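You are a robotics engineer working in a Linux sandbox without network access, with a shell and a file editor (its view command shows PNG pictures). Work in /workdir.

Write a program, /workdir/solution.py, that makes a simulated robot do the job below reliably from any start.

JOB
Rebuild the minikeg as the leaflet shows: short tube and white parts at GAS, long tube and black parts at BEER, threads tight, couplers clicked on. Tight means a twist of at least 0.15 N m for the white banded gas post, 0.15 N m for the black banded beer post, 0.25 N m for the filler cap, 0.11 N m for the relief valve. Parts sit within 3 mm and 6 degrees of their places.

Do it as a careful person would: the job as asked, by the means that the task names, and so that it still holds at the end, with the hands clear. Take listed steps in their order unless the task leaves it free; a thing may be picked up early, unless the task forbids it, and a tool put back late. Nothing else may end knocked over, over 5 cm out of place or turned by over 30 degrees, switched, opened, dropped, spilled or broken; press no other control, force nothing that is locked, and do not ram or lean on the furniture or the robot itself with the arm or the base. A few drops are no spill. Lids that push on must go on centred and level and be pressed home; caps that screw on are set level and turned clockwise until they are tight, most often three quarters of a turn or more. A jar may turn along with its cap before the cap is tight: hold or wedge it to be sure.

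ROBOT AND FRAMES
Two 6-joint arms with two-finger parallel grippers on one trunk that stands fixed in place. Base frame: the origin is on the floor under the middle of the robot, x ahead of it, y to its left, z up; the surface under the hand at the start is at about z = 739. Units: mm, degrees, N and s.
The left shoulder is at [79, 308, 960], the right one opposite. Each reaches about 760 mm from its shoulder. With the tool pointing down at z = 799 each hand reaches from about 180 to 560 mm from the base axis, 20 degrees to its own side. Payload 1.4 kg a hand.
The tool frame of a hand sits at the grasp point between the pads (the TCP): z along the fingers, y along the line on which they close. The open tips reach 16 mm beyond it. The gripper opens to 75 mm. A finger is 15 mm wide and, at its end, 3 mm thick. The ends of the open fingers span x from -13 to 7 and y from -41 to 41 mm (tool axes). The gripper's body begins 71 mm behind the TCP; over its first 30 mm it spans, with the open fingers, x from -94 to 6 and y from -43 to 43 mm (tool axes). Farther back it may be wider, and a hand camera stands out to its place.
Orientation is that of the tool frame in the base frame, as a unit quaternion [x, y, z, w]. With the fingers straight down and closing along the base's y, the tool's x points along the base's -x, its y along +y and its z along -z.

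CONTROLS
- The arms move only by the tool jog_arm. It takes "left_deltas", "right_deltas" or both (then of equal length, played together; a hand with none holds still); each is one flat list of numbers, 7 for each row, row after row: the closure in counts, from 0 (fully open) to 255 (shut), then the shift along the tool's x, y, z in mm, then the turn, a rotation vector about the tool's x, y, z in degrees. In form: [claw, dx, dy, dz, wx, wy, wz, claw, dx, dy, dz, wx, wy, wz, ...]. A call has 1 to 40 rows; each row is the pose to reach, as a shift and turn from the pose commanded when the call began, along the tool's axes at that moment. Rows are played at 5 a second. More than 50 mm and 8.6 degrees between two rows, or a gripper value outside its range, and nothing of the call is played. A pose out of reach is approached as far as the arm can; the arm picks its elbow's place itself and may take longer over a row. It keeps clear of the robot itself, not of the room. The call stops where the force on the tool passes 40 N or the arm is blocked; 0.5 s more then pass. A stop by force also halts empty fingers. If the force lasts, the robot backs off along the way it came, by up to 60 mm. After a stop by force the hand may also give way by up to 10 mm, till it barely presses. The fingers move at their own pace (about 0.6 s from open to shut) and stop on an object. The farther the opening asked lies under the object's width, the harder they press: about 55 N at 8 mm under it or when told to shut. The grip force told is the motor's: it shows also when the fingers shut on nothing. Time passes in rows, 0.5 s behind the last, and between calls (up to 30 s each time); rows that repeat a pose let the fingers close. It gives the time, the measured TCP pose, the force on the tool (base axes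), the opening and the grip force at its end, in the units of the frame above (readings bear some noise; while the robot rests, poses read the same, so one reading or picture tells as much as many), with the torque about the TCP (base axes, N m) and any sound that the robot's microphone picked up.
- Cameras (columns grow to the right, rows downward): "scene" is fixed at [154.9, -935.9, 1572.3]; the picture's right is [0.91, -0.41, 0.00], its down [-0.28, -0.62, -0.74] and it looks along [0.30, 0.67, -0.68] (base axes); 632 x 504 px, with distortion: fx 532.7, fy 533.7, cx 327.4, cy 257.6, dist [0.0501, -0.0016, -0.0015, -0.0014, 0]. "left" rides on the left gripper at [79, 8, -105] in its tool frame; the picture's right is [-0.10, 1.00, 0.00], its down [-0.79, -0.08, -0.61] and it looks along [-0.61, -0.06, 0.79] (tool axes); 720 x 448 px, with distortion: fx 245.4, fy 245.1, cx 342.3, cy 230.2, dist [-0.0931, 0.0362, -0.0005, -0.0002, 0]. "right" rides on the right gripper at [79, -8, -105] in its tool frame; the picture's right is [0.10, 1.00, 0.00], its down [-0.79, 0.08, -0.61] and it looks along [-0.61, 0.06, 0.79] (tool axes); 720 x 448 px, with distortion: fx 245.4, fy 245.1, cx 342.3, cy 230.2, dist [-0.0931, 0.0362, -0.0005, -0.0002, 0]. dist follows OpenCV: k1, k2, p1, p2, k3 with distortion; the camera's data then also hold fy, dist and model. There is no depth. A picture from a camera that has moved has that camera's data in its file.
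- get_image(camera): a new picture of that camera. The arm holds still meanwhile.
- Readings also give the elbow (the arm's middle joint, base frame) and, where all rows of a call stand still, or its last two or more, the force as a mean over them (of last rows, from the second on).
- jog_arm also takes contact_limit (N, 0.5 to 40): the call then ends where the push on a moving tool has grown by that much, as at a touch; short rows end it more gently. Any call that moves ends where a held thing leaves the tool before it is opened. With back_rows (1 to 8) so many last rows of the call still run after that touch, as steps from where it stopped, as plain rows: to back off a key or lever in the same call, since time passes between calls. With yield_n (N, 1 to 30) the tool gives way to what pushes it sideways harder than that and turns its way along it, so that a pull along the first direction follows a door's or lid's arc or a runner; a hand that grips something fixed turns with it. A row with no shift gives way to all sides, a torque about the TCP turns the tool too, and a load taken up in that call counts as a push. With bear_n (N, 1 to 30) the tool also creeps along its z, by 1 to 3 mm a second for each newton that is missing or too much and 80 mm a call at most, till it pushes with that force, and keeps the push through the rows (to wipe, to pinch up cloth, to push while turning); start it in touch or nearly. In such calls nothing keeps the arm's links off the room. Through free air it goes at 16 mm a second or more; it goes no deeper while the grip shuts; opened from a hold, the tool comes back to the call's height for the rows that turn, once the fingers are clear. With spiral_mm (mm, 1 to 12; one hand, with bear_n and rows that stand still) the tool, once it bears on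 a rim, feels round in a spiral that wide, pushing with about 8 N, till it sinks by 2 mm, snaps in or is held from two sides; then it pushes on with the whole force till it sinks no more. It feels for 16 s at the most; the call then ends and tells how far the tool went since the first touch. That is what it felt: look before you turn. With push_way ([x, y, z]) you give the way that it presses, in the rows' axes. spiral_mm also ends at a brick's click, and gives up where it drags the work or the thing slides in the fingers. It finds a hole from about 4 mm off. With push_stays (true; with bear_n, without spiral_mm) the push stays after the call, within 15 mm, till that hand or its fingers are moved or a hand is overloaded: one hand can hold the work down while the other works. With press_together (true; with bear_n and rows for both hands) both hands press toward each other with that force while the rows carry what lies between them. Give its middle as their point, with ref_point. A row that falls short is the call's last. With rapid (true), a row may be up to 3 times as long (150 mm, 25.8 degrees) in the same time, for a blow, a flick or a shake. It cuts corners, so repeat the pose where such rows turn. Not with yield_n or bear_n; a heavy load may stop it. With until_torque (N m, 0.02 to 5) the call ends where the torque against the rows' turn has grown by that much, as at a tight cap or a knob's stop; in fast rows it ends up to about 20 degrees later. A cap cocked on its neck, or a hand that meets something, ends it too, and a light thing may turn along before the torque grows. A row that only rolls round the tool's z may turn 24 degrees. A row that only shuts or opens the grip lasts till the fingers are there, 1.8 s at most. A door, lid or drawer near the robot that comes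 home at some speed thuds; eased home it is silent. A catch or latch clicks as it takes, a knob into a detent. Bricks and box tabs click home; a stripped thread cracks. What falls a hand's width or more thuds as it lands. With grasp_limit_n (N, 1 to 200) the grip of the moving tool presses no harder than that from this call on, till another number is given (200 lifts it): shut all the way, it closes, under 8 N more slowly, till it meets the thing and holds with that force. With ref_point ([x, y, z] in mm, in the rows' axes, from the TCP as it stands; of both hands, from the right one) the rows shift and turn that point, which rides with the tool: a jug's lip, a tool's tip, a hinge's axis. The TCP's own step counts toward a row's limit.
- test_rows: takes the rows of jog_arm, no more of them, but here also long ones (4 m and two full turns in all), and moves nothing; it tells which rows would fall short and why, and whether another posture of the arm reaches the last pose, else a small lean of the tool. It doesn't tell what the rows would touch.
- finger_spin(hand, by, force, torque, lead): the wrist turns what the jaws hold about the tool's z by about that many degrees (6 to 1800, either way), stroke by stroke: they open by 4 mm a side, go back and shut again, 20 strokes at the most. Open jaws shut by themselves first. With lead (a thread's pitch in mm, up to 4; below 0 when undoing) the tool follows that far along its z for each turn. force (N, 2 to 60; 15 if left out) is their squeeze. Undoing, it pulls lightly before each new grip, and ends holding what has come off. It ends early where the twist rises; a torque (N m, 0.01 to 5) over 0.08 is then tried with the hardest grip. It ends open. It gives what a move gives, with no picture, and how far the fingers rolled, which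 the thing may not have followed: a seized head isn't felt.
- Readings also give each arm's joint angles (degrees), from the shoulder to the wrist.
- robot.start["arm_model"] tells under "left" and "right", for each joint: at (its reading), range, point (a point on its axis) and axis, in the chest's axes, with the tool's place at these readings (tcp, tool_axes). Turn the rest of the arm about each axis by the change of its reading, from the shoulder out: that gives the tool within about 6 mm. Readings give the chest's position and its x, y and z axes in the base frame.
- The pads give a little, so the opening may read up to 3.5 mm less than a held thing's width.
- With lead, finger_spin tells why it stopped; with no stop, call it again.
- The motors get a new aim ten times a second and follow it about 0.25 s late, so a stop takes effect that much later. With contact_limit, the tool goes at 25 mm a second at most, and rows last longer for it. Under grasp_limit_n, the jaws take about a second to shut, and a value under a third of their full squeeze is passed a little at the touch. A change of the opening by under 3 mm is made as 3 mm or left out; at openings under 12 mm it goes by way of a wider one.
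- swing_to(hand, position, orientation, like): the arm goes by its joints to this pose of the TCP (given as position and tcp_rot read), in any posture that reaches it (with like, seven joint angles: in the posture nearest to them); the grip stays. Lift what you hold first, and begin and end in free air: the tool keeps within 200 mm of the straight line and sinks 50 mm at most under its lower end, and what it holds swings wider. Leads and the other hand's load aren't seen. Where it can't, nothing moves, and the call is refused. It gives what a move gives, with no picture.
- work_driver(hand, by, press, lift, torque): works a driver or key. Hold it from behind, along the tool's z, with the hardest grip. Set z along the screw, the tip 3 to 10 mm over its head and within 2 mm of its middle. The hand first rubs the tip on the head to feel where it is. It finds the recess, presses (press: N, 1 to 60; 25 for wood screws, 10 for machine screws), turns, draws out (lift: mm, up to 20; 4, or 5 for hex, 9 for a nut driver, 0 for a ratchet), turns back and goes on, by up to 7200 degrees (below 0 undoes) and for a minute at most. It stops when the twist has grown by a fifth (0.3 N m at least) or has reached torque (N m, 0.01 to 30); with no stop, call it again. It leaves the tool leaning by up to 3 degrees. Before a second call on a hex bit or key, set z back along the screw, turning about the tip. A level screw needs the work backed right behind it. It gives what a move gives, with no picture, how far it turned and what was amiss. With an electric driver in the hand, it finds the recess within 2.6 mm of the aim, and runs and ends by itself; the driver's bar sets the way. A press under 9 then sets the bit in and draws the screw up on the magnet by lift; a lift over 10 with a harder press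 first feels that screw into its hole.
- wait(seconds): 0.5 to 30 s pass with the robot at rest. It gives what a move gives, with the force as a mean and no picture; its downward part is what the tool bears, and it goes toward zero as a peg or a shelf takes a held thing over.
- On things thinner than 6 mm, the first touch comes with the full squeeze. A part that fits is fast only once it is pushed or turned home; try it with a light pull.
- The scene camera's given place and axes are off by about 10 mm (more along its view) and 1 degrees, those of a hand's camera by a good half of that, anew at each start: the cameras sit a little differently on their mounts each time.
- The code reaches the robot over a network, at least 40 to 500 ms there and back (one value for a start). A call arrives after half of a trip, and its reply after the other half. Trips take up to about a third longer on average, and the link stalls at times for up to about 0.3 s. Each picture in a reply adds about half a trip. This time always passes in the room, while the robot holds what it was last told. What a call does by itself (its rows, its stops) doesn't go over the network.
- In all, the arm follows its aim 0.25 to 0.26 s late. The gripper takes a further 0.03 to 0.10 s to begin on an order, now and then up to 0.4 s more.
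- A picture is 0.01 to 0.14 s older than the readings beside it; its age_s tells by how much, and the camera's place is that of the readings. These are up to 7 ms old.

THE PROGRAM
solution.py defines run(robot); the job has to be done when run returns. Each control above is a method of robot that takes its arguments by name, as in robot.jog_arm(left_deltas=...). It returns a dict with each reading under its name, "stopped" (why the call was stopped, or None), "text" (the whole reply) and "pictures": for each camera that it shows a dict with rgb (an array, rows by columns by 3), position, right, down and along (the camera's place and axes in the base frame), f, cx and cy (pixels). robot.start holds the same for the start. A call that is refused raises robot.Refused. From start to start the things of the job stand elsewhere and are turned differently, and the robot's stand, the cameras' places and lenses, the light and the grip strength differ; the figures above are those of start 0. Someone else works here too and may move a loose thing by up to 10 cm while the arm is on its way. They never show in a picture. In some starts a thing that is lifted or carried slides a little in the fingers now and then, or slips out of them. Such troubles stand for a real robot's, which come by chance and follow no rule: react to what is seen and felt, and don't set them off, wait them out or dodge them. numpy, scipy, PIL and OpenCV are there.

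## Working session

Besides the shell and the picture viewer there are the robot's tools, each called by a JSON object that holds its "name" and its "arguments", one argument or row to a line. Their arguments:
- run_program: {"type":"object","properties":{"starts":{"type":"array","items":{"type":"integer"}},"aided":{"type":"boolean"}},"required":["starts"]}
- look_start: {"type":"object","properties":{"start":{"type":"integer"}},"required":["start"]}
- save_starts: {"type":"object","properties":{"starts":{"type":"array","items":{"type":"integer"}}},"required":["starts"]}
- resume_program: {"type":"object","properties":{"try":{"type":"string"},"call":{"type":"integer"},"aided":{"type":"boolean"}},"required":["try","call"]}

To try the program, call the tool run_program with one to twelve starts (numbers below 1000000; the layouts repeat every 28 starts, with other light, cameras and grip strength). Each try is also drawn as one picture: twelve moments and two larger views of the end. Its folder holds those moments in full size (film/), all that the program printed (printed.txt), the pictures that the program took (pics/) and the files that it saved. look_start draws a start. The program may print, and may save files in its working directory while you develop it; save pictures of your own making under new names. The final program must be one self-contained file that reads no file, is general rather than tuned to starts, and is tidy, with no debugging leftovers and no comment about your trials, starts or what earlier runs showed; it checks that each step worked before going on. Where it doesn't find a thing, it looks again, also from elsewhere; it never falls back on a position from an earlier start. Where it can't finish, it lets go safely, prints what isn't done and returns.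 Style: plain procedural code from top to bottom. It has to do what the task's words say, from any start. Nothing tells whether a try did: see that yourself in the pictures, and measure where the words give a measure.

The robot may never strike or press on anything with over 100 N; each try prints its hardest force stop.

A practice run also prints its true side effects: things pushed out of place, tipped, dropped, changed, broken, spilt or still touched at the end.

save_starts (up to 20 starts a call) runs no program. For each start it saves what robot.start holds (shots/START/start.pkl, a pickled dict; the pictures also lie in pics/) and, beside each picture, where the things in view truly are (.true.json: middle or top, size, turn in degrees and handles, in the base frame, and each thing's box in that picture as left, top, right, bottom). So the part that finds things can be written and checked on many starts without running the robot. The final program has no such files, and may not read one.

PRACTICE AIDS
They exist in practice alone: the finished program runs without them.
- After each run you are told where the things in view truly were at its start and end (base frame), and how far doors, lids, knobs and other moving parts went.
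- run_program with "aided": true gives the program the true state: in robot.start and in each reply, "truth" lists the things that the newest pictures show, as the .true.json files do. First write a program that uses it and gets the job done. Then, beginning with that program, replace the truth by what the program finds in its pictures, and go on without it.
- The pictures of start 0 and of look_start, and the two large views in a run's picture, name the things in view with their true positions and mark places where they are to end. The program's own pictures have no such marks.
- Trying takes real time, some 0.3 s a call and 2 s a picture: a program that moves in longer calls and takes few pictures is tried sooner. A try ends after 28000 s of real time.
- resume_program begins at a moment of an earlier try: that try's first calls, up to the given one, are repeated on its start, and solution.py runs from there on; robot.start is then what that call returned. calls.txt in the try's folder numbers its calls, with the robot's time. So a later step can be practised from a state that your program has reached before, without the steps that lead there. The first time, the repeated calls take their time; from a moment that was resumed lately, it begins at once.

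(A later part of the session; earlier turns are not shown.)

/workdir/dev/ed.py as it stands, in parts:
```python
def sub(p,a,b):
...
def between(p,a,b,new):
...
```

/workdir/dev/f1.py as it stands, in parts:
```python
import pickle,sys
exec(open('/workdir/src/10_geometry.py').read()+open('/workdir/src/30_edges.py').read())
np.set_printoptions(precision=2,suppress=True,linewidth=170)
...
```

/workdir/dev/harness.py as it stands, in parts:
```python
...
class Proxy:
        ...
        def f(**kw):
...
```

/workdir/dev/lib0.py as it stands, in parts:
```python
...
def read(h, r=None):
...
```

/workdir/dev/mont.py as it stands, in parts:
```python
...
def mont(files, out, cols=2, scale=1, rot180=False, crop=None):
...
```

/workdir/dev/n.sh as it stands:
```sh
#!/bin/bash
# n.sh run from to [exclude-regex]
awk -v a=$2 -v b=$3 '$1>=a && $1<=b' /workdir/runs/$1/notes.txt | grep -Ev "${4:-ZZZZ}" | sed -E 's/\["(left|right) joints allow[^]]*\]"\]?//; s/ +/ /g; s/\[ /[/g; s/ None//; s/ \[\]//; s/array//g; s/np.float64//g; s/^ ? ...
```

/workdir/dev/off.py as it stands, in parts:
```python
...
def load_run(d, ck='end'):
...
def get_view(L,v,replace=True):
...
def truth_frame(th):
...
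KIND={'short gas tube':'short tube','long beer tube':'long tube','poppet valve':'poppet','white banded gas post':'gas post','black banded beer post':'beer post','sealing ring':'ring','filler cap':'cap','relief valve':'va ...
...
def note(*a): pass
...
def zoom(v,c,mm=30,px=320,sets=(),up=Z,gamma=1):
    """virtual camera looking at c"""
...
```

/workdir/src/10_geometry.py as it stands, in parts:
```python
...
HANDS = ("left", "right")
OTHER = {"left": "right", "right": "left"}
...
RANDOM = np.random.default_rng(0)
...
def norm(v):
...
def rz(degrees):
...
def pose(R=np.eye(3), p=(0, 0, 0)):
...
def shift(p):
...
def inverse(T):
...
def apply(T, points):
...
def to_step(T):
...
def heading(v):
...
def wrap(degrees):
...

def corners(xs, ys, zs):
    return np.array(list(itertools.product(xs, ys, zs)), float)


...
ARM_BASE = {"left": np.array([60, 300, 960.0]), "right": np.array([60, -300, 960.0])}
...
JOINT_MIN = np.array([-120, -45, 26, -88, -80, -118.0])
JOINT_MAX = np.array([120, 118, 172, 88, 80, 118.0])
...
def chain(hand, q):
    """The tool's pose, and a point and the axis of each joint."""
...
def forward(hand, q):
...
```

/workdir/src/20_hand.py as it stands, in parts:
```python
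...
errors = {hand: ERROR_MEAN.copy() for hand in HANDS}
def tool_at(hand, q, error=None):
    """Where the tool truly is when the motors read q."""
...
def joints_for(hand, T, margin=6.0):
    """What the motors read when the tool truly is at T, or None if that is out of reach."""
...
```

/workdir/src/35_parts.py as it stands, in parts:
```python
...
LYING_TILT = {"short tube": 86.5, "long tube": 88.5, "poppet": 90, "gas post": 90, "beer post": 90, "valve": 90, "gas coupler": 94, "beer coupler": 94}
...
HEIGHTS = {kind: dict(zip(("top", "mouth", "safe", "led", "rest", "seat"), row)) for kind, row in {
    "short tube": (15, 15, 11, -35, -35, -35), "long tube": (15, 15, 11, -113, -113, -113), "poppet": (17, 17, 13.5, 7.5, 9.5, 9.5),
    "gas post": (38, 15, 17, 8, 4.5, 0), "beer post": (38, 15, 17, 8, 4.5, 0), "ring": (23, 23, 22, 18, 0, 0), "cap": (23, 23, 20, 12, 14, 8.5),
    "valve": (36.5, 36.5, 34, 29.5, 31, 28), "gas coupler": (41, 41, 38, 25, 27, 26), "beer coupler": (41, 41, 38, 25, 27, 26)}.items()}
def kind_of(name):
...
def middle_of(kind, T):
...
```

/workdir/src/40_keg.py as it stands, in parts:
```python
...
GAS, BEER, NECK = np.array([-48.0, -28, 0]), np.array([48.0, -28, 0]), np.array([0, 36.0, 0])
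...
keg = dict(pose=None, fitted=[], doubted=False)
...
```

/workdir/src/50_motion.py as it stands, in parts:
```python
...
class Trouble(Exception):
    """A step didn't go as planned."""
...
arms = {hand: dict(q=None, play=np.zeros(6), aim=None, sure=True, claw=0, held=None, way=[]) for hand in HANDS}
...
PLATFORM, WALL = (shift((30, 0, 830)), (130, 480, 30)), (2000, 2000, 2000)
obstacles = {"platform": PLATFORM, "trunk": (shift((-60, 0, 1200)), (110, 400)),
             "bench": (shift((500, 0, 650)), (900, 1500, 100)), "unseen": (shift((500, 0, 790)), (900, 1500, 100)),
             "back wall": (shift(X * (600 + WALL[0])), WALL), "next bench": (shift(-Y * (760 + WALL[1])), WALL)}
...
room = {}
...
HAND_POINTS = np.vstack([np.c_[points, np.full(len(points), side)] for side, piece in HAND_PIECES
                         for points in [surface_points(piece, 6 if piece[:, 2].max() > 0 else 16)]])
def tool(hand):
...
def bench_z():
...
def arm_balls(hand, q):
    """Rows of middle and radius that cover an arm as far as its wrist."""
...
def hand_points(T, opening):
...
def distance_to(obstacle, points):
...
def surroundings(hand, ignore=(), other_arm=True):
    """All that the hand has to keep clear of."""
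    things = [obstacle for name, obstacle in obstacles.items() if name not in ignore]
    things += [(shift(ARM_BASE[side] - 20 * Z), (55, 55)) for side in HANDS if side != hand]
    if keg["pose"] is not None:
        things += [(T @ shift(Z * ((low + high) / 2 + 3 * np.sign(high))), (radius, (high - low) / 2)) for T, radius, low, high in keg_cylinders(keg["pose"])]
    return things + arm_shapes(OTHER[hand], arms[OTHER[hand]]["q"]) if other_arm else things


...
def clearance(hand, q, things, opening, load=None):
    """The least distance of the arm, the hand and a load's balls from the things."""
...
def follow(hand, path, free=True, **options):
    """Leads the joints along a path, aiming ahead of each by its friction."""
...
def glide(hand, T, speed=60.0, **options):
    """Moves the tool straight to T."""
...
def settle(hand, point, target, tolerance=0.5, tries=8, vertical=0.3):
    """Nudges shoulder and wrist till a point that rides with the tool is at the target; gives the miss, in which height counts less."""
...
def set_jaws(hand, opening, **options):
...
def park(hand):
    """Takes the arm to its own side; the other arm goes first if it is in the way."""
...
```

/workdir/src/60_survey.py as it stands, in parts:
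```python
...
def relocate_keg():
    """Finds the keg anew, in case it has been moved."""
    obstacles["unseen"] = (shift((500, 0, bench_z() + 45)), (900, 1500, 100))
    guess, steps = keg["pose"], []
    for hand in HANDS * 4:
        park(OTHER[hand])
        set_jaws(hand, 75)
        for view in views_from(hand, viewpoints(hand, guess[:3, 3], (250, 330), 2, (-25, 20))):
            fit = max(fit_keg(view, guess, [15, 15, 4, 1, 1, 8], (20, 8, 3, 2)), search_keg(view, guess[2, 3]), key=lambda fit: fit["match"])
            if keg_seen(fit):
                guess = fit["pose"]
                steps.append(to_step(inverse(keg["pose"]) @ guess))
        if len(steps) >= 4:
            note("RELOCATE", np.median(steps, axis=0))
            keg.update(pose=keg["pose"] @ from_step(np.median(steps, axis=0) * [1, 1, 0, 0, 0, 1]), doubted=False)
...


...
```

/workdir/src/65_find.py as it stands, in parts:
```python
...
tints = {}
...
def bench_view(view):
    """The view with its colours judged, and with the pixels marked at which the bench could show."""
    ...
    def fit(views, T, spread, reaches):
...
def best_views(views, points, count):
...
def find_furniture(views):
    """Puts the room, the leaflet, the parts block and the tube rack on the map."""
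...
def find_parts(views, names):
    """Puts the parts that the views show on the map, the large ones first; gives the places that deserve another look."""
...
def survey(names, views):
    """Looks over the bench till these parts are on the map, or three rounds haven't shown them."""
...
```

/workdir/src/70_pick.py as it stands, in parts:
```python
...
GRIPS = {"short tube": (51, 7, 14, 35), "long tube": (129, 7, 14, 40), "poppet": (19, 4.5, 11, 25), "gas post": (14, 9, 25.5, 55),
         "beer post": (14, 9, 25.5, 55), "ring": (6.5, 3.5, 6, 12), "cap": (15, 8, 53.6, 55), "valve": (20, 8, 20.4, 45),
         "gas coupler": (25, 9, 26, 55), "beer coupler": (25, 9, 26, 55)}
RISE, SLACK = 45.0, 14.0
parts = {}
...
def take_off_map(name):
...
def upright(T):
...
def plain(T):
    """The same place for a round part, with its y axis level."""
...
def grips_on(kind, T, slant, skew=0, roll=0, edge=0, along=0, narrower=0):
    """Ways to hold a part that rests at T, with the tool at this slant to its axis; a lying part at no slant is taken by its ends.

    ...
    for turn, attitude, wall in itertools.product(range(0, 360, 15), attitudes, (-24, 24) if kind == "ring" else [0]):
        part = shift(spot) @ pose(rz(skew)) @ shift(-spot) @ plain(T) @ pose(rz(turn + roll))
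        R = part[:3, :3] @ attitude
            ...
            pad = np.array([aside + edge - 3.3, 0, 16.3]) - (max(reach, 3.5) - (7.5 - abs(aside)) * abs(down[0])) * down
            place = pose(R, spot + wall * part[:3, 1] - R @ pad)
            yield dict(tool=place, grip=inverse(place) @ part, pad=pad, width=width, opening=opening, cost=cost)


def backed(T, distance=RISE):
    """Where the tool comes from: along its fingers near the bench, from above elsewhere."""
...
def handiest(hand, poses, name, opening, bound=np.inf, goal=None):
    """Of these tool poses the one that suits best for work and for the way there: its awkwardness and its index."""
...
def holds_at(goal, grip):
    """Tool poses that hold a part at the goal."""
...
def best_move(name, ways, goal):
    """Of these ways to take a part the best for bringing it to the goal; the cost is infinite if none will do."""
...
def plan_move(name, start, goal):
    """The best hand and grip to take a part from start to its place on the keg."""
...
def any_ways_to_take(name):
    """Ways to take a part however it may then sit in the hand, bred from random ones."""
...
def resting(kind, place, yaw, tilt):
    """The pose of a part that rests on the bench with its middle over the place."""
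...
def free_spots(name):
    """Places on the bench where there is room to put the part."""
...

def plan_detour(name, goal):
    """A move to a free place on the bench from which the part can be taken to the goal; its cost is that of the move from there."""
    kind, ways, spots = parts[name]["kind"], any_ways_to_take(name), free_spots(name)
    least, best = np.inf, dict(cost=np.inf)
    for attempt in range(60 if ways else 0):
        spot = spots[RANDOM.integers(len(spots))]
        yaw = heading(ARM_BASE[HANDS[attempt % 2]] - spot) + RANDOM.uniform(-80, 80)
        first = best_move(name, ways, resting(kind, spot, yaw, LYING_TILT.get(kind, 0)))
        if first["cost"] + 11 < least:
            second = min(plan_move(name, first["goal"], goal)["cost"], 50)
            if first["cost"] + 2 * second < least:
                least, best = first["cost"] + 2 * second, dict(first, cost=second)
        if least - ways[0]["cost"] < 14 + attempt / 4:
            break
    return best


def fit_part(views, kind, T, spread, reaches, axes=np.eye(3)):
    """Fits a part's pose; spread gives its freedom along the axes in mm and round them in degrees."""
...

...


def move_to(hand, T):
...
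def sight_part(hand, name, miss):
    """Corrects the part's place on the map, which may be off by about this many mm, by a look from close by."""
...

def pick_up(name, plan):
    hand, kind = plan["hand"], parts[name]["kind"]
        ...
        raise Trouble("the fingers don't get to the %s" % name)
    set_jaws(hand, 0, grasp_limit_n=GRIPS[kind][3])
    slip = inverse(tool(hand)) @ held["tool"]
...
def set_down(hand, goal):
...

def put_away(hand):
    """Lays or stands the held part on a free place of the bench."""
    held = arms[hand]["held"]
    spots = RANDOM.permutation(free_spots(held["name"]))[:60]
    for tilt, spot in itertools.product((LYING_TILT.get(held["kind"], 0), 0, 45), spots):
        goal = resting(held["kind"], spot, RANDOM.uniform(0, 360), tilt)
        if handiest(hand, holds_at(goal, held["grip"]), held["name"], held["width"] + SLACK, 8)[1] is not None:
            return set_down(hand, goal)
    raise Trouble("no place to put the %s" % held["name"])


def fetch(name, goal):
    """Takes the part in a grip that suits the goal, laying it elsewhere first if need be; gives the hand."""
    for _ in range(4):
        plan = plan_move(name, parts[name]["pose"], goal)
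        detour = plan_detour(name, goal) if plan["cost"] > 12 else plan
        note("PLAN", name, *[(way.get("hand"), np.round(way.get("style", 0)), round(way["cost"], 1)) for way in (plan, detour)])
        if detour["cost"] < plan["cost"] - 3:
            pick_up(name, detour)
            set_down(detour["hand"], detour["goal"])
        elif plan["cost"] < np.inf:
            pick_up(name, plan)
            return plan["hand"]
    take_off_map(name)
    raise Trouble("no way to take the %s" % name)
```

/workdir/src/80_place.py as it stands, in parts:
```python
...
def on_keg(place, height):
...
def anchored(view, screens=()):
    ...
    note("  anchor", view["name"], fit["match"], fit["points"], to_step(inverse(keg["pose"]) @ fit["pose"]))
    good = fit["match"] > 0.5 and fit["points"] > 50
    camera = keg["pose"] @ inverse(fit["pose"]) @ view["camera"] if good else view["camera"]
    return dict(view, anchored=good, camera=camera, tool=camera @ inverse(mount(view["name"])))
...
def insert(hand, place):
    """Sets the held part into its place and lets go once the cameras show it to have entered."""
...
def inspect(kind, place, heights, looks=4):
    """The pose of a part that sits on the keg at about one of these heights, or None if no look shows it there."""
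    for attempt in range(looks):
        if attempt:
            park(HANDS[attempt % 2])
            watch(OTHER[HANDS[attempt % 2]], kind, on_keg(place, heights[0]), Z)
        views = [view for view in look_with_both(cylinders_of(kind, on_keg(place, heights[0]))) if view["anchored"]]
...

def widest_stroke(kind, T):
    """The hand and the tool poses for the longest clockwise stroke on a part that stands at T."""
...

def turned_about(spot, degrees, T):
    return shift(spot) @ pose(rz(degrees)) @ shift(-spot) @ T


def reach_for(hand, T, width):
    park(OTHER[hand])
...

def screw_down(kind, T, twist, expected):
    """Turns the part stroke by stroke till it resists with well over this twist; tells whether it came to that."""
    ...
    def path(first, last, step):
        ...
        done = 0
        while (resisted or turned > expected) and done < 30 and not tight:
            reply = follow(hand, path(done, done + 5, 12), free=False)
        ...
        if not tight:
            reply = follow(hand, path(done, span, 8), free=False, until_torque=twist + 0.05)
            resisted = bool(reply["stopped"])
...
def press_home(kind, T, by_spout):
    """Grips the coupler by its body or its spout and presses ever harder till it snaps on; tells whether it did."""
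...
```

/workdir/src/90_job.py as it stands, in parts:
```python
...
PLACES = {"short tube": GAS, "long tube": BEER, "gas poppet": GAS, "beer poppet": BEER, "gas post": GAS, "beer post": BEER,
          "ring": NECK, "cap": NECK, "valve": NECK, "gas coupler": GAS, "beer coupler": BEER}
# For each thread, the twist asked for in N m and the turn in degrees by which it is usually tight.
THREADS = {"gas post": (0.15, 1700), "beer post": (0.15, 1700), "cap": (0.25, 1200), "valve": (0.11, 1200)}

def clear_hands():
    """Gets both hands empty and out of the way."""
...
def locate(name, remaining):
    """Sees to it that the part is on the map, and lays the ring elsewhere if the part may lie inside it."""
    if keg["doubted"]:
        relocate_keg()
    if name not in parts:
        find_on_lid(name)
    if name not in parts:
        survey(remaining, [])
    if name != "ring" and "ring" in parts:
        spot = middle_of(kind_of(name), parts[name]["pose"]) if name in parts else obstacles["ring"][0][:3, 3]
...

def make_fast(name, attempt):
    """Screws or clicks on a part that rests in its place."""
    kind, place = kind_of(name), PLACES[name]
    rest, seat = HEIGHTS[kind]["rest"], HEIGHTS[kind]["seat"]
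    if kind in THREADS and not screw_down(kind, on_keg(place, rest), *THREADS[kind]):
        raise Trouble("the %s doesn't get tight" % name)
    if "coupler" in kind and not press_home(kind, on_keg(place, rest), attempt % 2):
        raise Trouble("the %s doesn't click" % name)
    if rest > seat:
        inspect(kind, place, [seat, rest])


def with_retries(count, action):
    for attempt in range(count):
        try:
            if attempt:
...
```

```bash
cd /workdir && cat dev/sv.py dev/d10.py; cat > dev/d11.py <<'E'
# d11.py run a-b : candidates near each true part
exec(open('/workdir/dev/off.py').read())
L=load_run(sys.argv[1],'survey'); a,b=map(int,sys.argv[2].split('-'))
vs=[get_view(L,v) for v in L['views'] if a<=v['n']<=b and v['name']!='scene']
th={}
for v in vs:
    for t in v['truth'] or []: th[t['name'],tuple(np.round(np.array(t['centre'])/8))]=t
th=list(th.values()); F=truth_frame(th)
for n in list(parts): take_off_map(n)
obstacles["unseen"] = (shift((500, 0, bench_z() + 45)), (900, 1500, 100))
J=[bench_view(v) for v in vs]; find_furniture(J); ALL=[]; find_parts(J,list(PLACES))
print(tints); ims=[]
for t in th:
    k=KIND.get(t['name'])
    if k:
        c=apply(F,t['centre']); ok=any(p['kind']==k and norm(middle_of(k,p['pose'])-c)<10 for p in parts.values())
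        cs=[e for e in ALL if e['kind']==k and norm(middle_of(k,e['pose'])-c)<15]
        print(k,ok,c.round(),*[' '.join('%s=%.2f'%(x[:3],e[x]) for x in ('score','mk','match','colour','bare','f'))+' |' for e in cs[:2]])
        if not ok:
            for v in best_views(J,c+corners((-8,8),(-8,8),[0]),3):
                ims+=[zoom(v,c,40,200),zoom(dict(v,rgb=np.dstack([np.float32(v['strange'])*255]*3)),c,40,200)]
if ims: mont(ims,'tmp/a.png',6)
E
python3 dev/d11.py 037_start14 4-66
```

```text
# sv.py run nmax x y z [mm] : zooms on a spot in survey views
exec(open('/workdir/dev/off.py').read())
L=load_run(sys.argv[1],sys.argv[2]); a,b=map(int,sys.argv[3].split('-')); P=np.array(sys.argv[4:7],float); mm=float(sys.argv[7]) if len(sys.argv)>7 else 90
vs=[get_view(L,v) for v in L['views'] if a<=v['n']<=b and v['name']!='scene']
print({k:(o[0][:3,3].round(),round(heading(o[0][:3,0]))) for k,o in obstacles.items() if k in('rack','block')})
ims=[]
for v in sorted(vs,key=lambda v:norm(v['camera'][:3,3]-P)):
    if visible(v,P[None])[0] and len(ims)<16:
        v=bench_view(v); print(v['n'],(v['camera'][:3,3]-P).round(),coverage(v,P[None]).round(2),end='; ')
        ims+=[zoom(v,P,mm,230,gamma=.8),zoom(dict(v,rgb=np.dstack([v['strange'],v['strange'],1-v['open']]).astype(np.float32)*255),P,mm,230)]
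mont(ims,'tmp/a.png',8)
exec(open('/workdir/dev/d6.py').read())
def note(*a): pass
ims=[]
for s,k,p in eval(sys.argv[1]):
    L,vs,th,F=prep(s); find_furniture(vs); R=pickle.load(open('tmp/R%d.pkl'%s,'rb'))
    for kk in ('ring',): screen_off_part(vs,kk,max([r for r in R if r['kind']==kk],key=lambda r:r['f'])['pose'])
    c=[r for r in R if r['kind']==k and min(norm(r['pose'][:2,3]-p[:2]),norm(middle_of(k,r['pose'])[:2]-p[:2]))<12]; r=max(c,key=lambda r:r['f'],default=None)
    P=middle_of(k,r['pose']) if r else np.r_[p[:2],bench_z()+(p[2] if len(p)>2 else 10)]
    print(s,k,r and {a:round(float(b),2) for a,b in r.items() if a in('f','score','colour','match','bare','mk')})
    bv=best_views(vs,P[None],3); print([coverage(v,P[None]) for v in bv])
    for v in bv: ims+=[zoom(v,P,60,260,[outline_pts(v,k,r['pose'])] if r else [],gamma=.8),zoom(dict(v,rgb=np.dstack([v['strange'],v['strange'],1-v['open']]).astype(np.float32)*255),P,60,260)]
    ims+=[np.zeros((260,260,3),np.uint8)]*(6-2*len(bv))
mont(ims,'tmp/a.png',6)
{'left': [array([ 4.87,  0.11, -0.15], dtype=float32), array([ 4.54,  0.27, -1.03], dtype=float32)], 'right': [array([ 4.57,  0.07, -0.17], dtype=float32), array([ 4.25,  0.28, -1.04], dtype=float32)]}
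short tube True [625.  -7. 762.] sco=27.67 mk=6.01 mat=0.66 col=-73.41 bar=1.00 f=20.22 |
poppet False [605.  68. 750.]
long tube True [524. 236. 807.] sco=37.78 mk=9.57 mat=0.55 col=158.08 bar=1.00 f=21.00 |
poppet False [246. 311. 750.]
ring True [ 456. -142.  740.] sco=123.34 mk=5.94 mat=0.79 col=179.89 bar=0.99 f=27.84 |
gas post True [221.  82. 749.] sco=-21.83 mk=2.04 mat=0.35 col=290.48 bar=0.85 f=-0.01 | sco=11.73 mk=16.00 mat=0.59 col=1185.45 bar=0.95 f=32.31 |
gas coupler True [ 557. -158.  750.] sco=22.80 mk=14.51 mat=0.49 col=2418.57 bar=1.00 f=22.65 | sco=22.31 mk=12.40 mat=0.50 col=2421.68 bar=1.00 f=20.38 |
beer post True [322. 201. 749.] sco=-18.32 mk=3.47 mat=0.40 col=410.75 bar=0.95 f=0.00 | sco=16.25 mk=13.97 mat=0.56 col=918.59 bar=1.00 f=30.55 |
beer coupler True [ 497. -269.  750.] sco=20.48 mk=13.39 mat=0.62 col=1455.65 bar=1.00 f=39.44 |
cap True [ 296. -239.  750.] sco=66.15 mk=23.52 mat=0.61 col=2464.93 bar=1.00 f=66.23 |
valve True [554.   6. 746.] sco=174.24 mk=3.01 mat=0.58 col=-17.39 bar=1.00 f=7.56 |
```

View /workdir/tmp/a.png

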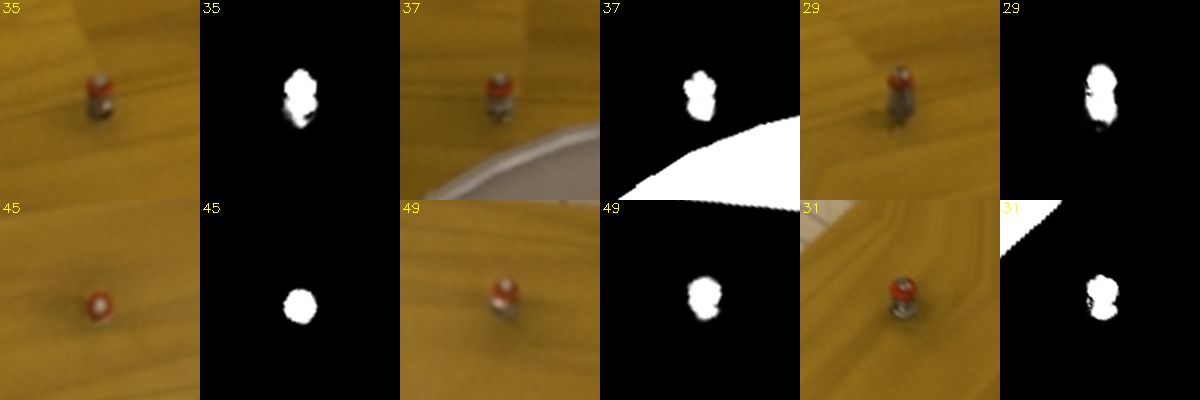

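```bash
cd /workdir && cat > dev/d12.py <<'E'
# d12.py runs... : first-round survey check
exec(open('/workdir/dev/off.py').read())
for run in sys.argv[1:]:
    L=load_run(run,'survey'); b=[int(l.split()[0]) for l in open(L['dir']+'/notes.txt') if ' survey ' in l][0]
    vs=[get_view(L,v) for v in L['views'] if 4<=v['n']<=b and v['name']!='scene']
    th={}
    for v in vs:
        for t in v['truth'] or []: th[t['name'],tuple(np.round(np.array(t['centre'])/8))]=t
    th=list(th.values()); F=truth_frame(th); obstacles.pop('beyond',None); room.clear()
    for n in list(parts): take_off_map(n)
    obstacles["unseen"] = (shift((500, 0, bench_z() + 45)), (900, 1500, 100))
    J=[bench_view(v) for v in vs]; find_furniture(J); ALL=[]; sp=find_parts(J,list(PLACES)); o=[]
    C=[(KIND[t['name']],apply(F,t['centre'])) for t in th if t['name'] in KIND]
    for k,c in C:
        ok=any(p['kind']==k and norm(middle_of(k,p['pose'])-c)<10 for p in parts.values())
        cs=[e for e in ALL if e['kind']==k and norm(middle_of(k,e['pose'])-c)<12]; e=max(cs,key=lambda e:e['f'],default=dict(f=-1,colour=0))
        fa=max([x['f'] for x in ALL if x['kind']==k and min(norm(middle_of(k,x['pose'])-d) for _,d in C)>25]+[0])
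        if not ok or k in('poppet','valve','short tube') or fa>0.3*e['f']: o.append('%s%s %.0f/%.0f(%.0f)'%('' if ok else 'BAD-',k[:5],e['f'],fa,e['colour']))
    print(run,(tints['left'][1]-tints['left'][0])[1:],len(sp),*o,flush=True)
E
R1="037_start0 037_start1 037_start9 037_start10 037_start11 037_start12 037_start13"; R2="037_start14 035_start2 035_start7 034_start4 034_start5 034_start6 034_start8"
(python3 dev/d12.py $R1 > tmp/o1.txt &); python3 dev/d12.py $R2 > tmp/o2.txt; sleep 20; cat tmp/o1.txt tmp/o2.txt
```

```text
037_start0 [ 0.21 -0.39] 1 short 3/0(445) poppe 15/0(128) poppe 15/0(133) valve 36/0(614)
037_start1 [ 0.12 -0.4 ] 2 short 19/0(108) poppe 1/0(169) poppe 17/0(108) valve 39/0(654)
037_start9 [ 0.26 -0.15] 1 short 20/0(67) poppe 9/0(70) poppe 15/0(154) valve 40/0(593)
037_start10 [ 0.41 -0.01] 6 short 35/0(250) BAD-poppe -1/0(0) poppe 9/0(29) valve 34/0(473)
037_start14 [ 0.16 -0.88] 6 short 20/0(-73) BAD-poppe -1/0(0) BAD-poppe -1/0(0) valve 8/0(-39)
035_start2 [ 0.2 -0.3] 0 short 9/0(-91) poppe 17/0(137) poppe 19/0(172) valve 41/0(717)
035_start7 [ 0.19 -0.72] 6 short 14/0(-239) poppe 12/0(81) poppe 19/0(148) BAD-beer  0/0(731) valve 5/0(65)
034_start4 [ 0.38 -0.17] 0 short 23/0(282) poppe 7/0(121) poppe 8/0(139) valve 21/0(576)Traceback (most recent call last):
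  File "/workdir/dev/d12.py", line 4, in <module>
    L=load_run(run,'survey'); b=[int(l.split()[0]) for l in open(L['dir']+'/notes.txt') if ' survey ' in l][0]
  File "<string>", line 24, in load_run
FileNotFoundError: [Errno 2] No such file or directory: '/workdir/runs/034_start5/log.pkl'
```

```bash
cd /workdir && cat tmp/o1.txt | tail -3; ls runs/*/ck_survey.pkl | cut -d/ -f2 | tr '\n' ' '; cat > tmp/t.py <<'E'
import cv2,numpy as np,sys
sys.path.insert(0,'dev'); from mont import mont
ims=[]
for s in range(30):
    im=cv2.resize(cv2.imread(f'shots/{s}/pics/000_scene.png')[120:420,120:520],(200,150),interpolation=cv2.INTER_AREA); cv2.putText(im,str(s),(2,14),0,.5,(0,255,255),1); ims.append(im)
mont(ims,'tmp/a.png',6)
E
python3 tmp/t.py
```

```text
037_start1 [ 0.12 -0.4 ] 2 short 19/0(108) poppe 1/0(169) poppe 17/0(108) valve 39/0(654)
037_start9 [ 0.26 -0.15] 1 short 20/0(67) poppe 9/0(70) poppe 15/0(154) valve 40/0(593)
037_start10 [ 0.41 -0.01] 6 short 35/0(250) BAD-poppe -1/0(0) poppe 9/0(29) valve 34/0(473)
013_start5 013_start8 016_start4 016_start5 016_start8 028_start8 033_start3 033_start5 033_start8 034_start11 034_start12 034_start4 034_start6 035_start0 035_start1 035_start10 035_start11 035_start12 035_start2 035_start7 035_start9 037_start0 037_start1 037_start10 037_start11 037_start12 037_start13 037_start14 037_start9 
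```

View /workdir/tmp/a.png

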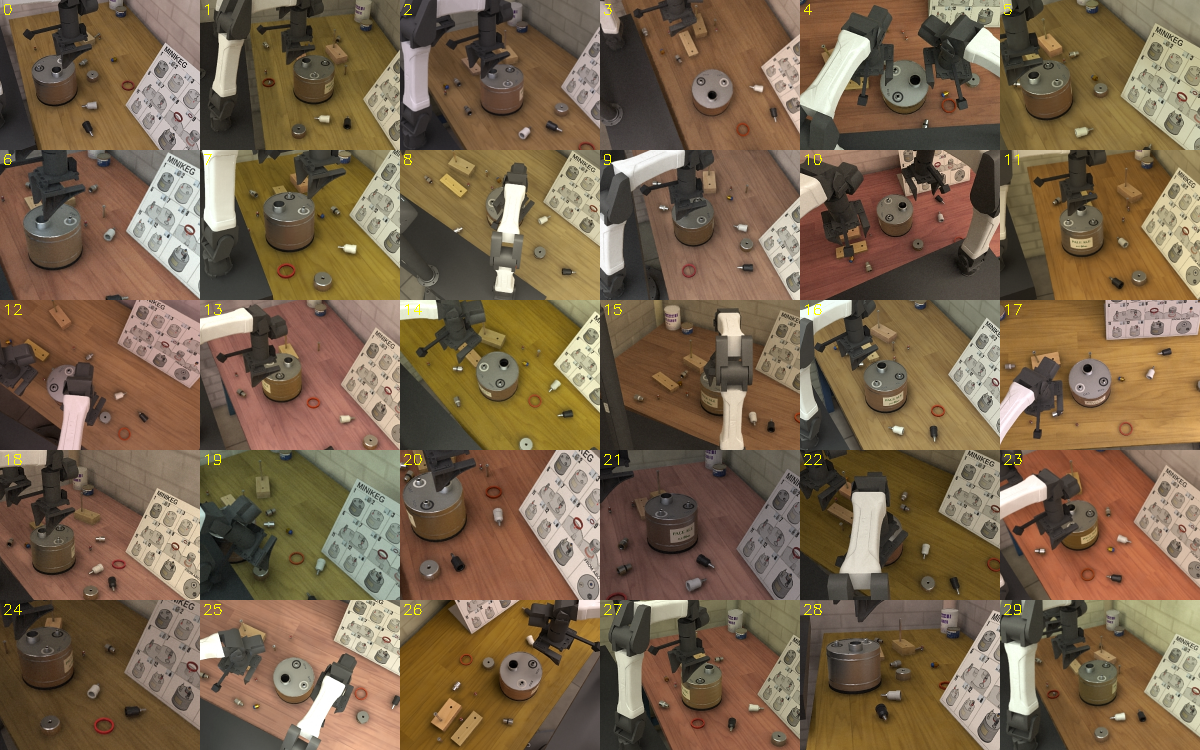

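```bash
cd /workdir && pgrep -fa d12; dev/n.sh 037_start10 1 620 "anchor|box|^ ?\[|held|lower|versus|grasp|miss|inspect|turned|TRUTH|test|pick fit|CHECK" | cut -c1-150 | head -22; echo; dev/n.sh 037_start13 583 900 "anchor|box|^ ?\[|held|lower|versus|grasp|miss|inspect|turned|TRUTH|test" | cut -c1-120 | head -36
```

```text
62 platform 0.48 854 [2.9 0. -0.74 0. 0. 0.45]
62 room -6.00 115.00 540.00
62 survey 28 ['beer poppet'] [[436. 76. 816.]
83 survey 37 []
83 MAP cap 2 gas pos 2 beer co 1 ring 3 gas cou 2 valve 4 beer po 3 short t 1 long tu 2 gas pop 1 beer po 2
83 PLAN short tube ('right', ([30, 0]), (6.0)) ('right', ([30, 0]), (6.0))
115 PLAN long tube ('right', ([40, 0]), (6.3)) ('right', ([40, 0]), (6.3))
149 PLAN gas poppet ('right', ([15, 0]), (5.1)) ('right', ([15, 0]), (5.1))
183 PLAN beer poppet ('right', ([-42, 0]), (24.6)) ('right', ([-41., 0., 1., 3., 0., -1.]), (6.8))
198 PLAN beer poppet ('right', ([-42, 0]), (6.8)) ('right', ([-42, 0]), (6.8))
230 PLAN gas post (None, np.int64(0), inf) ('left', ([77., 5., -3., 0., -0., -2.]), (6.3))
246 PLAN gas post ('right', ([-48, 0]), (6.3)) ('right', ([-48, 0]), (6.3))
281 stroke right 12 10.00
332 PLAN beer post (None, np.int64(0), inf) (None, np.int64(0), inf)
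332 PLAN beer post (None, np.int64(0), inf) (None, np.int64(0), inf)
332 PLAN beer post (None, np.int64(0), inf) (None, np.int64(0), inf)
332 PLAN beer post (None, np.int64(0), inf) (None, np.int64(0), inf)
332 TROUBLE no way to take the beer post
350 LID beer post 6 -89.97
384 survey 16 [[152. -128. 754.]]
384 survey 16 [[152. -128. 754.]]
384 PLAN beer post (None, np.int64(0), inf) (None, np.int64(0), inf)

583 CHECKPOINT cap
583 PLAN valve (None, np.int64(0), inf) ('left', ([-68., 2., 0., 1., 0., 1.]), (8.7))
587 pick fit valve 157.38 [-6.27 1.81 -5.36 0. -0.78 1.44]
590 pick fit valve 160.85 [-3.79 -1.14 -3.17 -0. -0.36 0.42]
603 PLAN valve ('right', ([-42, 0]), (8.7)) ('right', ([-42, 0]), (8.7))
607 pick fit valve 134.01 [-0.28 2.28 -1.49 0. 0.11 -0.35]
607 TROUBLE the valve doesn't lie as it seemed to
612 PLAN valve (None, np.int64(0), inf) ('left', ([-80., 2., 0., 1., -0., -1.]), 50)
615 pick fit valve 192.79 [-3.75 -1.84 -7.34 -0. -0.51 -1.16]
618 pick fit valve 204.26 [-4.73 0.13 -5.93 -0. -0.64 -0.09]
627 PLAN valve (None, np.int64(0), inf) ('left', ([-81., 6., -1., 1., -1., -0.]), 50)
630 pick fit valve 194.46 [-3.72 0.61 -7.8 -0. -4.28 -0.34]
633 pick fit valve 194.96 [-4.04 -0.23 -5.96 -0. -0.22 0.55]
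645 PLAN valve (None, np.int64(0), inf) ('left', ([-95., 2., 2., 0., 0., -1.]), 50)
648 pick fit valve 173.80 [-0.82 1.67 -6.61 0. -0.34 2.46]
651 pick fit valve 195.91 [-3.63 0.36 -8.43 -0. -2.3 -0.54]
660 PLAN valve (None, np.int64(0), inf) ('left', ([-85., -8., 1., -1., 0., -1.]), (8.3))
663 pick fit valve 196.66 [-5.25 0.86 -9.37 -0. -1.5 -0.08]
666 pick fit valve 207.61 [-5.07 0.71 -6.93 0. -0.66 -0.04]
677 TROUBLE no way to take the valve
693 LID valve 5 -33.77
725 survey 15 []
725 PLAN valve ('right', ([-42, 0]), (8.3)) ('right', ([-42, 0]), (8.3))
728 pick fit valve 125.98 [-2.03 3.18 -0.89 -0. -0.17 -0.62]
728 TROUBLE the valve doesn't lie as it seemed to
733 PLAN valve (None, np.int64(0), inf) ('left', ([-85., -7., -2., -0., 0., 0.]), (7.1))
736 pick fit valve 190.93 [-2.1 -1.85 -6.27 0. -0.49 0.88]
739 pick fit valve 206.77 [-4.76 -0.07 -7.52 0. -1.81 0.5 ]
749 PLAN valve ('right', ([-42, 0]), (7.1)) ('right', ([-42, 0]), (7.1))
753 pick fit valve -13.59 [-1.37 -11.06 0.23 -0. -0.16 1.28]
753 TROUBLE the valve isn't where it was
769 LID valve 5 -67.51
803 survey 16 []
803 PLAN valve (None, np.int64(0), inf) ('left', ([93., 1., -1., 0., -0., 0.]), (7.0))
807 pick fit valve 196.29 [5.14 1.7 -6.22 -0. 0.6 -1.09]
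810 pick fit valve 210.79 [6.2 -0.51 -8.61 -0. -0.22 -0.4 ]
```

```bash
cd /workdir && cat tmp/o1.txt | tail -3; cat > tmp/t.py <<'E'
exec(open('/workdir/dev/off.py').read())
L=load_run('037_start10','gas post'); name='beer post'; T=parts[name]['pose']
print(middle_of(name,T),heading(T[:3,2]),bench_z(),obstacles['platform'][0][:3,3]); print(errors['right'][:3])
res=[]
for k in range(4000):
    st=RANDOM.uniform(-1,1,6)*[140,40,8,5,6,8]
    for h in grips_on(name,T,*st):
        for hand in HANDS:
            q=joints_for(hand,h['tool'],0)
            if q is None: continue
            ob=hand_points(h['tool'],h['opening'])[HAND_POINTS[:,2]<-30,2].min()-bench_z()
            if ob<2: continue
            g=distance_to(PLATFORM,hand_points(forward(hand,q),h['opening'])); r=distance_to(obstacles['platform'],hand_points(h['tool'],h['opening'])).min()
            if g.min()>3: res.append((g.min(),r,np.minimum(q-JOINT_MIN,JOINT_MAX-q).min(),ob,hand[0],st.round(),HAND_POINTS[g.argmin(),:3].round(),q.round(),round(h['cost']),[joints_for(hand,backed(h['tool'],d),0) is not None for d in (22,45)]))
res.sort(key=lambda r:-r[0]); print(len(res))
for r in res[:14]: print('%.1f %.1f m%.0f ob%.0f'%r[:4],*r[4:])
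E
python3 tmp/t.py
```

```text
037_start10 [ 0.41 -0.01] 6 short 35/0(250) BAD-poppe -1/0(0) poppe 9/0(29) valve 34/0(473)
037_start11 [ 0.3 -0.5] 2 short 6/2(5) poppe 18/0(244) poppe 14/0(263) valve 10/0(487)
037_start12 [ 0.2  -0.26] 0 short 25/0(238) poppe 15/0(92) poppe 14/0(91) valve 34/0(758)
[ 150.83 -128.67  754.36] 112.96206734028834 741.4651340117381 [ 32.9    0.   829.26]
[[ 0.52 -0.1   0.22 -1.04 -0.36  1.96]
 [ 0.    0.05  0.09  0.28  0.69  0.  ]
 [-0.17 -0.72  0.91 -0.11 -0.59  0.  ]]
243
13.5 10.8 m38 ob3 r [ -9. -23.  -6.   3.   3.   8.] [  6.  12. -24.] [ 36.  46. 118.  50. -22.  27.] 10 [True, True]
13.5 11.6 m37 ob4 r [-26. -19.  -7.   5.   1.  -3.] [  6.  12. -24.] [ 37.  46. 117.  51. -20.  26.] 8 [True, True]
13.0 10.5 m38 ob2 r [ 23. -25.  -6.   3.  -0.   7.] [  6.   0. -30.] [ 35.  46. 119.  50. -23.  28.] 10 [True, True]
13.0 10.7 m39 ob6 r [-25. -21.  -8.   4.  -4.   0.] [  6.  12. -24.] [ 37.  45. 119.  49. -21.  28.] 8 [True, True]
12.8 9.6 m35 ob2 r [ 18. -16.  -6.   4.  -4.   5.] [  7.  19. -44.] [ 39.  47. 115.  53. -20.  24.] 8 [True, True]
12.7 10.1 m40 ob8 r [ 29. -23.   6.   4.   1.   5.] [  6.   0. -30.] [ 36.  43. 121.  48. -21.  29.] 10 [True, True]
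12.7 9.9 m41 ob2 r [-13. -29.  -6.   5.  -5.  -7.] [  6.   0. -30.] [ 33.  45. 121.  47. -24.  31.] 12 [True, True]
11.8 10.5 m36 ob4 r [-12. -19.  -6.   2.   6.  -4.] [  6.  12. -24.] [ 37.  46. 117.  52. -21.  26.] 8 [True, True]
11.7 7.6 m42 ob2 r [ 18. -31.  -6.   5.  -3.   5.] [  6.   0. -30.] [ 32.  44. 122.  46. -25.  32.] 12 [True, True]
11.6 9.0 m41 ob11 r [ 10. -22.   5.   4.   1.  -5.] [  6.   0. -30.] [ 37.  42. 122.  47. -20.  29.] 9 [True, True]
11.6 8.9 m41 ob11 r [ -8. -21.   5.   3.  -0.   8.] [  6.   0. -30.] [ 37.  43. 121.  47. -20.  29.] 10 [True, True]
11.4 8.7 m39 ob8 r [ 24. -21.  -8.   2.  -5.  -3.] [  6.  12. -24.] [ 37.  44. 120.  49. -21.  28.] 8 [True, True]
10.9 7.0 m43 ob4 r [-14. -31.  -7.   4.   2.   7.] [  6.   0. -30.] [ 33.  43. 123.  45. -24.  32.] 12 [True, True]
10.8 8.6 m42 ob8 r [  3. -27.   7.   4.   0.  -5.] [  6.   0. -30.] [ 35.  43. 123.  46. -22.  31.] 10 [True, True]
```

```bash
cd /workdir && cat > tmp/e.py <<'E'
import sys; sys.path.insert(0,'dev')
from ed import *
P='src/70_pick.py'; Q='src/80_place.py'; M='src/50_motion.py'; J='src/90_job.py'; F='src/65_find.py'; C='src/68_close.py'
sub(P,'''            place = pose(R, spot + wall''','''            pad[2] -= max(abs(slant) - 35, 0) / 5 if "tube" in kind and upright(T) else 0
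            place = pose(R, spot + wall''')
between(P,'def pick_up(','    set_jaws(hand, 0, grasp_limit_n=GRIPS','''def moved_along(plan, start, T):
    """The planned hold for a part that turns out to rest at T rather than at start."""
    spot = apply(plan["tool"], plan["pad"])
    step = apply(T @ inverse(start), spot) - spot
    yaw = 0 if upright(T) else wrap(heading(T[:3, 2]) - heading(start[:3, 2]))
    if norm(step) > 14 or abs(yaw) > 20:
        raise Trouble("the part doesn't lie as it seemed to")
    step[2] = max(step[2], -(spot[2] - bench_z()) / 25)
    turn = shift(step) @ turned_about(spot, yaw, np.eye(4))
    return dict(plan, tool=turn @ plan["tool"], grip=inverse(turn @ plan["tool"]) @ T @ inverse(start) @ plan["tool"] @ plan["grip"])


def pick_up(name, plan):
    hand, kind, start = plan["hand"], parts[name]["kind"], parts[name]["pose"]
    park(OTHER[hand])
    space = clearance(hand, joints_for(hand, backed(plan["tool"]), 0), surroundings(hand), 75)
    set_jaws(hand, np.clip(75 + 2 * (space - 8), plan["opening"], 75))
    move_to(hand, backed(plan["tool"]))
    sight_part(hand, name, 4.5)
    set_jaws(hand, plan["opening"])
    glide(hand, backed(moved_along(plan, start, parts[name]["pose"])["tool"], 25))
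    sight_part(hand, name, 2.0)
    held = dict(moved_along(plan, start, parts[name]["pose"]), name=name, kind=kind)
    glide(hand, held["tool"], 25)
    miss = settle(hand, held["pad"], apply(held["tool"], held["pad"]), 1.0, 6, 0.7)
    note("pick miss", miss)
    if miss > 3.5:
        glide(hand, backed(held["tool"]))
        raise Trouble("the fingers don't get to the %s" % name)
''')
between(Q,'def turned_about(','def reach_for(','')
sub('src/10_geometry.py','def corners(','''def turned_about(spot, degrees, T):
    return shift(spot) @ pose(rz(degrees)) @ shift(-spot) @ T


def corners(''')
sub(P,'part = shift(spot) @ pose(rz(skew)) @ shift(-spot) @ plain(T) @ pose(rz(turn + roll))','part = turned_about(spot, skew, plain(T)) @ pose(rz(turn + roll))')
between(P,'def plan_detour(','def fit_part(','''def plan_detour(name, goal):
    """A move to a free place on the bench from which the part can be taken to the goal; its cost is that of the move from there."""
    kind, ways, spots = parts[name]["kind"], any_ways_to_take(name), free_spots(name)
    least, best = np.inf, dict(cost=np.inf)
    for attempt in range(240 if ways else 0):
        spot = spots[RANDOM.integers(len(spots))]
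        yaw = heading(ARM_BASE[HANDS[attempt % 2]] - spot) + RANDOM.uniform(-90, 90)
        first = best_move(name, ways, resting(kind, spot, yaw, LYING_TILT.get(kind, 0)))
        if first["cost"] + 11 < least:
            second = min(plan_move(name, first["goal"], goal)["cost"], 40 + abs(spot[1]) / 40)
            if first["cost"] + 2 * second < least:
                least, best = first["cost"] + 2 * second, dict(first, cost=second)
        if least - ways[0]["cost"] < 14 + attempt / 4:
            break
    return best


''')
between(P,'def put_away(',None,'''def put_away(hand):
    """Lays or stands the held part on a free place of the bench, away from where it is now."""
    held = arms[hand]["held"]
    spots = sorted(RANDOM.permutation(free_spots(held["name"]))[:60], key=lambda spot: norm((spot - tool(hand)[:3, 3])[:2]) < 150)
    for tilt, spot in itertools.product((LYING_TILT.get(held["kind"], 0), 0, 45), spots):
        goal = resting(held["kind"], spot, RANDOM.uniform(0, 360), tilt)
        if handiest(hand, holds_at(goal, held["grip"]), held["name"], held["width"] + SLACK, 8)[1] is not None:
            return set_down(hand, goal)
    raise Trouble("no place to put the %s" % held["name"])


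def move_aside(name):
    for way in any_ways_to_take(name)[:1]:
        pick_up(name, way)
        put_away(way["hand"])


def neighbours(name, reach):
    """The loose parts within this reach of the part, the nearest first."""
    spot = obstacles[name][0][None, :3, 3]
    distances = sorted((distance_to(obstacles[other], spot)[0], other) for other in parts if other != name)
    return [other for distance, other in distances if distance < reach]


def fetch(name, goal):
    """Takes the part in a grip that suits the goal, laying it or what is in the way elsewhere first if need be; gives the hand."""
    for _ in range(6):
        plan = plan_move(name, parts[name]["pose"], goal)
        detour = plan_detour(name, goal) if plan["cost"] > 12 else plan
        note("PLAN", name, *[(way.get("hand"), np.round(way.get("style", 0)), round(way["cost"], 1)) for way in (plan, detour)])
        if detour["cost"] < plan["cost"] - 3:
            pick_up(name, detour)
            set_down(detour["hand"], detour["goal"])
        elif plan["cost"] < np.inf:
            pick_up(name, plan)
            return plan["hand"]
        else:
            for other in neighbours(name, 150)[:1]:
                move_aside(other)
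    take_off_map(name)
    raise Trouble("no way to take the %s" % name)

''')
between(J,'    if name != "ring" and "ring" in parts:','    if name not in parts:\n        raise','''    if "poppet" in name and "ring" in (neighbours(name, 8) if name in parts else parts):
        move_aside("ring")
        survey(remaining, [])
''')
# keg doubt
sub(Q,'''    good = fit["match"] > 0.5 and fit["points"] > 50
''','''    good, step = fit["match"] > 0.5 and fit["points"] > 50, to_step(inverse(keg["pose"]) @ fit["pose"])
    keg["doubted"] |= bool(fit["points"] > 110 and (fit["match"] < 0.42 or norm(step[:2]) > 5 or abs(step[5]) > 2))
''')
sub(Q,'''        if attempt:
            park(HANDS[attempt % 2])''','''        if attempt:
            relocate_keg()
            park(HANDS[attempt % 2])''')
sub('src/60_survey.py','''    """Finds the keg anew, in case it has been moved."""
''','''    """Finds the keg anew if there are signs that it has moved."""
    if not keg["doubted"]:
        return
''')
sub(J,'''    if keg["doubted"]:
        relocate_keg()
''','''    relocate_keg()
''')
between(J,'def make_fast(','def with_retries(','''def make_fast(name, attempt):
    """Screws or clicks on a part that rests in its place."""
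    kind, place = kind_of(name), PLACES[name]
    rest, seat = HEIGHTS[kind]["rest"], HEIGHTS[kind]["seat"]
    relocate_keg()
    if kind in TWISTS and not screw_down(kind, on_keg(place, rest), TWISTS[kind]):
        raise Trouble("the %s doesn't get tight" % name)
    if "coupler" in kind and not press_home(kind, on_keg(place, rest), attempt % 2):
        raise Trouble("the %s doesn't click" % name)
    T = inspect(kind, place, [seat, rest]) if rest > seat else None
    if T is not None and T[2, 3] > on_keg(place, seat + 3)[2, 3]:
        raise Trouble("the %s isn't all the way down" % name)


''')
between(J,'# For each thread','def clear_hands','''# The twist in N m at which each thread is tight.
TWISTS = {"gas post": 0.15, "beer post": 0.15, "cap": 0.25, "valve": 0.11}


''')
sub(Q,'def screw_down(kind, T, twist, expected):','def screw_down(kind, T, twist):')
sub(Q,'''while (resisted or turned > expected) and done < 30 and not tight:''','''while (resisted or turned > FREE_TURN + 30) and done < 30 and not tight:''')
sub(Q,'''            reply = follow(hand, path(done, span, 8), free=False, until_torque=twist + 0.05)''','''            free = np.clip(FREE_TURN - turned, done, span)
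            rows = path(done, free, 8) * bool(free > done) + path(free, span, 3) * bool(free < span)
            reply = follow(hand, rows, free=False, until_torque=twist + 0.05)''')
sub(Q,'''def widest_stroke(''','''# Each thread has three turns; for this many degrees it is turned briskly, and slowly from there on.
FREE_TURN = 1040


def widest_stroke(''')
E
python3 tmp/e.py; cat > tmp/t.py <<'E'
exec(open('/workdir/dev/off.py').read())
L=load_run('037_start10','gas post'); name='beer post'; print(neighbours(name,150)); take_off_map('cap')
t=time.time(); d=plan_detour(name,on_keg(BEER,15)); print(d.get('hand'),d.get('style'),d['cost'],time.time()-t)
E
python3 tmp/t.py
```

```text
['cap']
None None inf 23.002705812454224
```

```bash
cd /workdir && cat > tmp/t.py <<'E'
exec(open('/workdir/dev/off.py').read())
L=load_run('037_start10','gas post'); name='beer post'; T=parts[name]['pose']
for h in grips_on(name,T,10,-22,5,4,1,-5):
    q=joints_for('right',h['tool'],0)
    if q is not None and abs(q[0]-37)<3:
        for d in (0,22,45):
            q=joints_for('right',backed(h['tool'],d),0)
            print(d,q.round(),{k:round(clearance('right',q,[o],h['opening']),1) for k,o in obstacles.items() if clearance('right',q,[o],h['opening'])<clearance('right',q,[obstacles['tins']],h['opening']) or k=='tins'},clearance('right',q,surroundings('right',('bench',name),False),h['opening']))
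take_off_map('cap'); print([(w['style'].round(),round(w['cost'])) for w in any_ways_to_take(name)][:3])
E
python3 tmp/t.py
```

```text
0 [ 37.  42. 121.  47. -20.  29.] {'bench': np.float64(1.6), 'tins': np.float64(2.9), 'cap': np.float64(-9.0)} -28.657171801159677
22 [ 36.  40. 119.  52. -19.  28.] {'tins': np.float64(1.1)} -40.96722776698968
45 [ 34.  38. 115.  58. -19.  26.] {'tins': np.float64(2.4)} -27.43515053054069
0 [ 34.  56. 108.  61. -25.  21.] {'bench': np.float64(-18.4), 'tins': np.float64(10.9), 'cap': np.float64(-13.6), 'beer post': np.float64(4.9)} -50.489874507273115
22 [ 32.  56. 105.  66. -24.  20.] {'bench': np.float64(-4.2), 'tins': np.float64(11.8), 'cap': np.float64(-9.6), 'beer post': np.float64(9.8)} -65.73208027099928
45 [ 31.  55. 100.  72. -23.  18.] {'bench': np.float64(10.6), 'tins': np.float64(12.8), 'cap': np.float64(2.3)} -79.92028104593467
[]
```

```bash
cd /workdir && sed -i 's/3 \* np.sign(high))), (radius/3 * (high > 0))), (radius/' src/50_motion.py && cat > tmp/t.py <<'E'
exec(open('/workdir/dev/off.py').read())
L=load_run('037_start10','gas post'); name='beer post'; T=parts[name]['pose']; take_off_map('cap')
q=np.array([ 37.,42,121,47,-20,29])
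for o in surroundings('right',('bench',name),False):
    B=arm_balls('right',q); d=distance_to(o,B[:,:3])-B[:,3]; P=hand_points(tool_at('right',q),60); e=distance_to(o,P)
    if min(d[3:].min(),e.min())<12: print(o[0][:3,3],o[1],d.argmin(),d.min(),B[d.argmin()],e.min(),HAND_POINTS[e.argmin()])
print(keg['pose'][:3,3],chain('right',q)[1])
E
python3 tmp/t.py
```

```text
[ 32.9    0.   829.26] (130, 480, 30) 13 85.66014238144501 [ 290.53 -126.28  875.35   42.  ] 9.974070634354781 [  6.27   0.   -30.37  -1.  ]
[ 376.92 -101.41  879.72] (8.6, 6.25) 14 5.414551755355774 [328.57 -97.62 847.85  42.  ] 36.6587205281573 [ -74.   30. -200.    0.]
[ 376.92 -101.41  881.97] (np.float64(7.0), np.float64(8.5)) 14 6.7686364376004065 [328.57 -97.62 847.85  42.  ] 38.25492914241748 [ -74.   30. -200.    0.]
[ 376.92 -101.41  889.37] (np.float64(5.5), np.float64(15.9)) 12 3.723530357212674 [ 320.08 -104.01  939.44   58.  ] 39.75492914241748 [ -74.   30. -200.    0.]
[ 376.92 -101.41  890.97] (np.float64(3.0), np.float64(17.5)) 12 4.165898991168355 [ 320.08 -104.01  939.44   58.  ] 42.25492914241748 [ -74.   30. -200.    0.]
[ 414.57 -142.28  805.47] (85.0, 64.0) 14 -30.09191051212271 [328.57 -97.62 847.85  42.  ] 10.1306686166814 [ -74.    -15.   -191.75    0.  ]
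[ 414.57 -142.28  870.47] [[  60.   -300.    960.  ]
 [  75.97 -287.96  960.  ]
 [ 217.05 -181.65 1156.19]
 [ 320.08 -104.01  939.44]
 [ 290.53 -126.28  875.35]
 [ 290.53 -126.28  875.35]]
```

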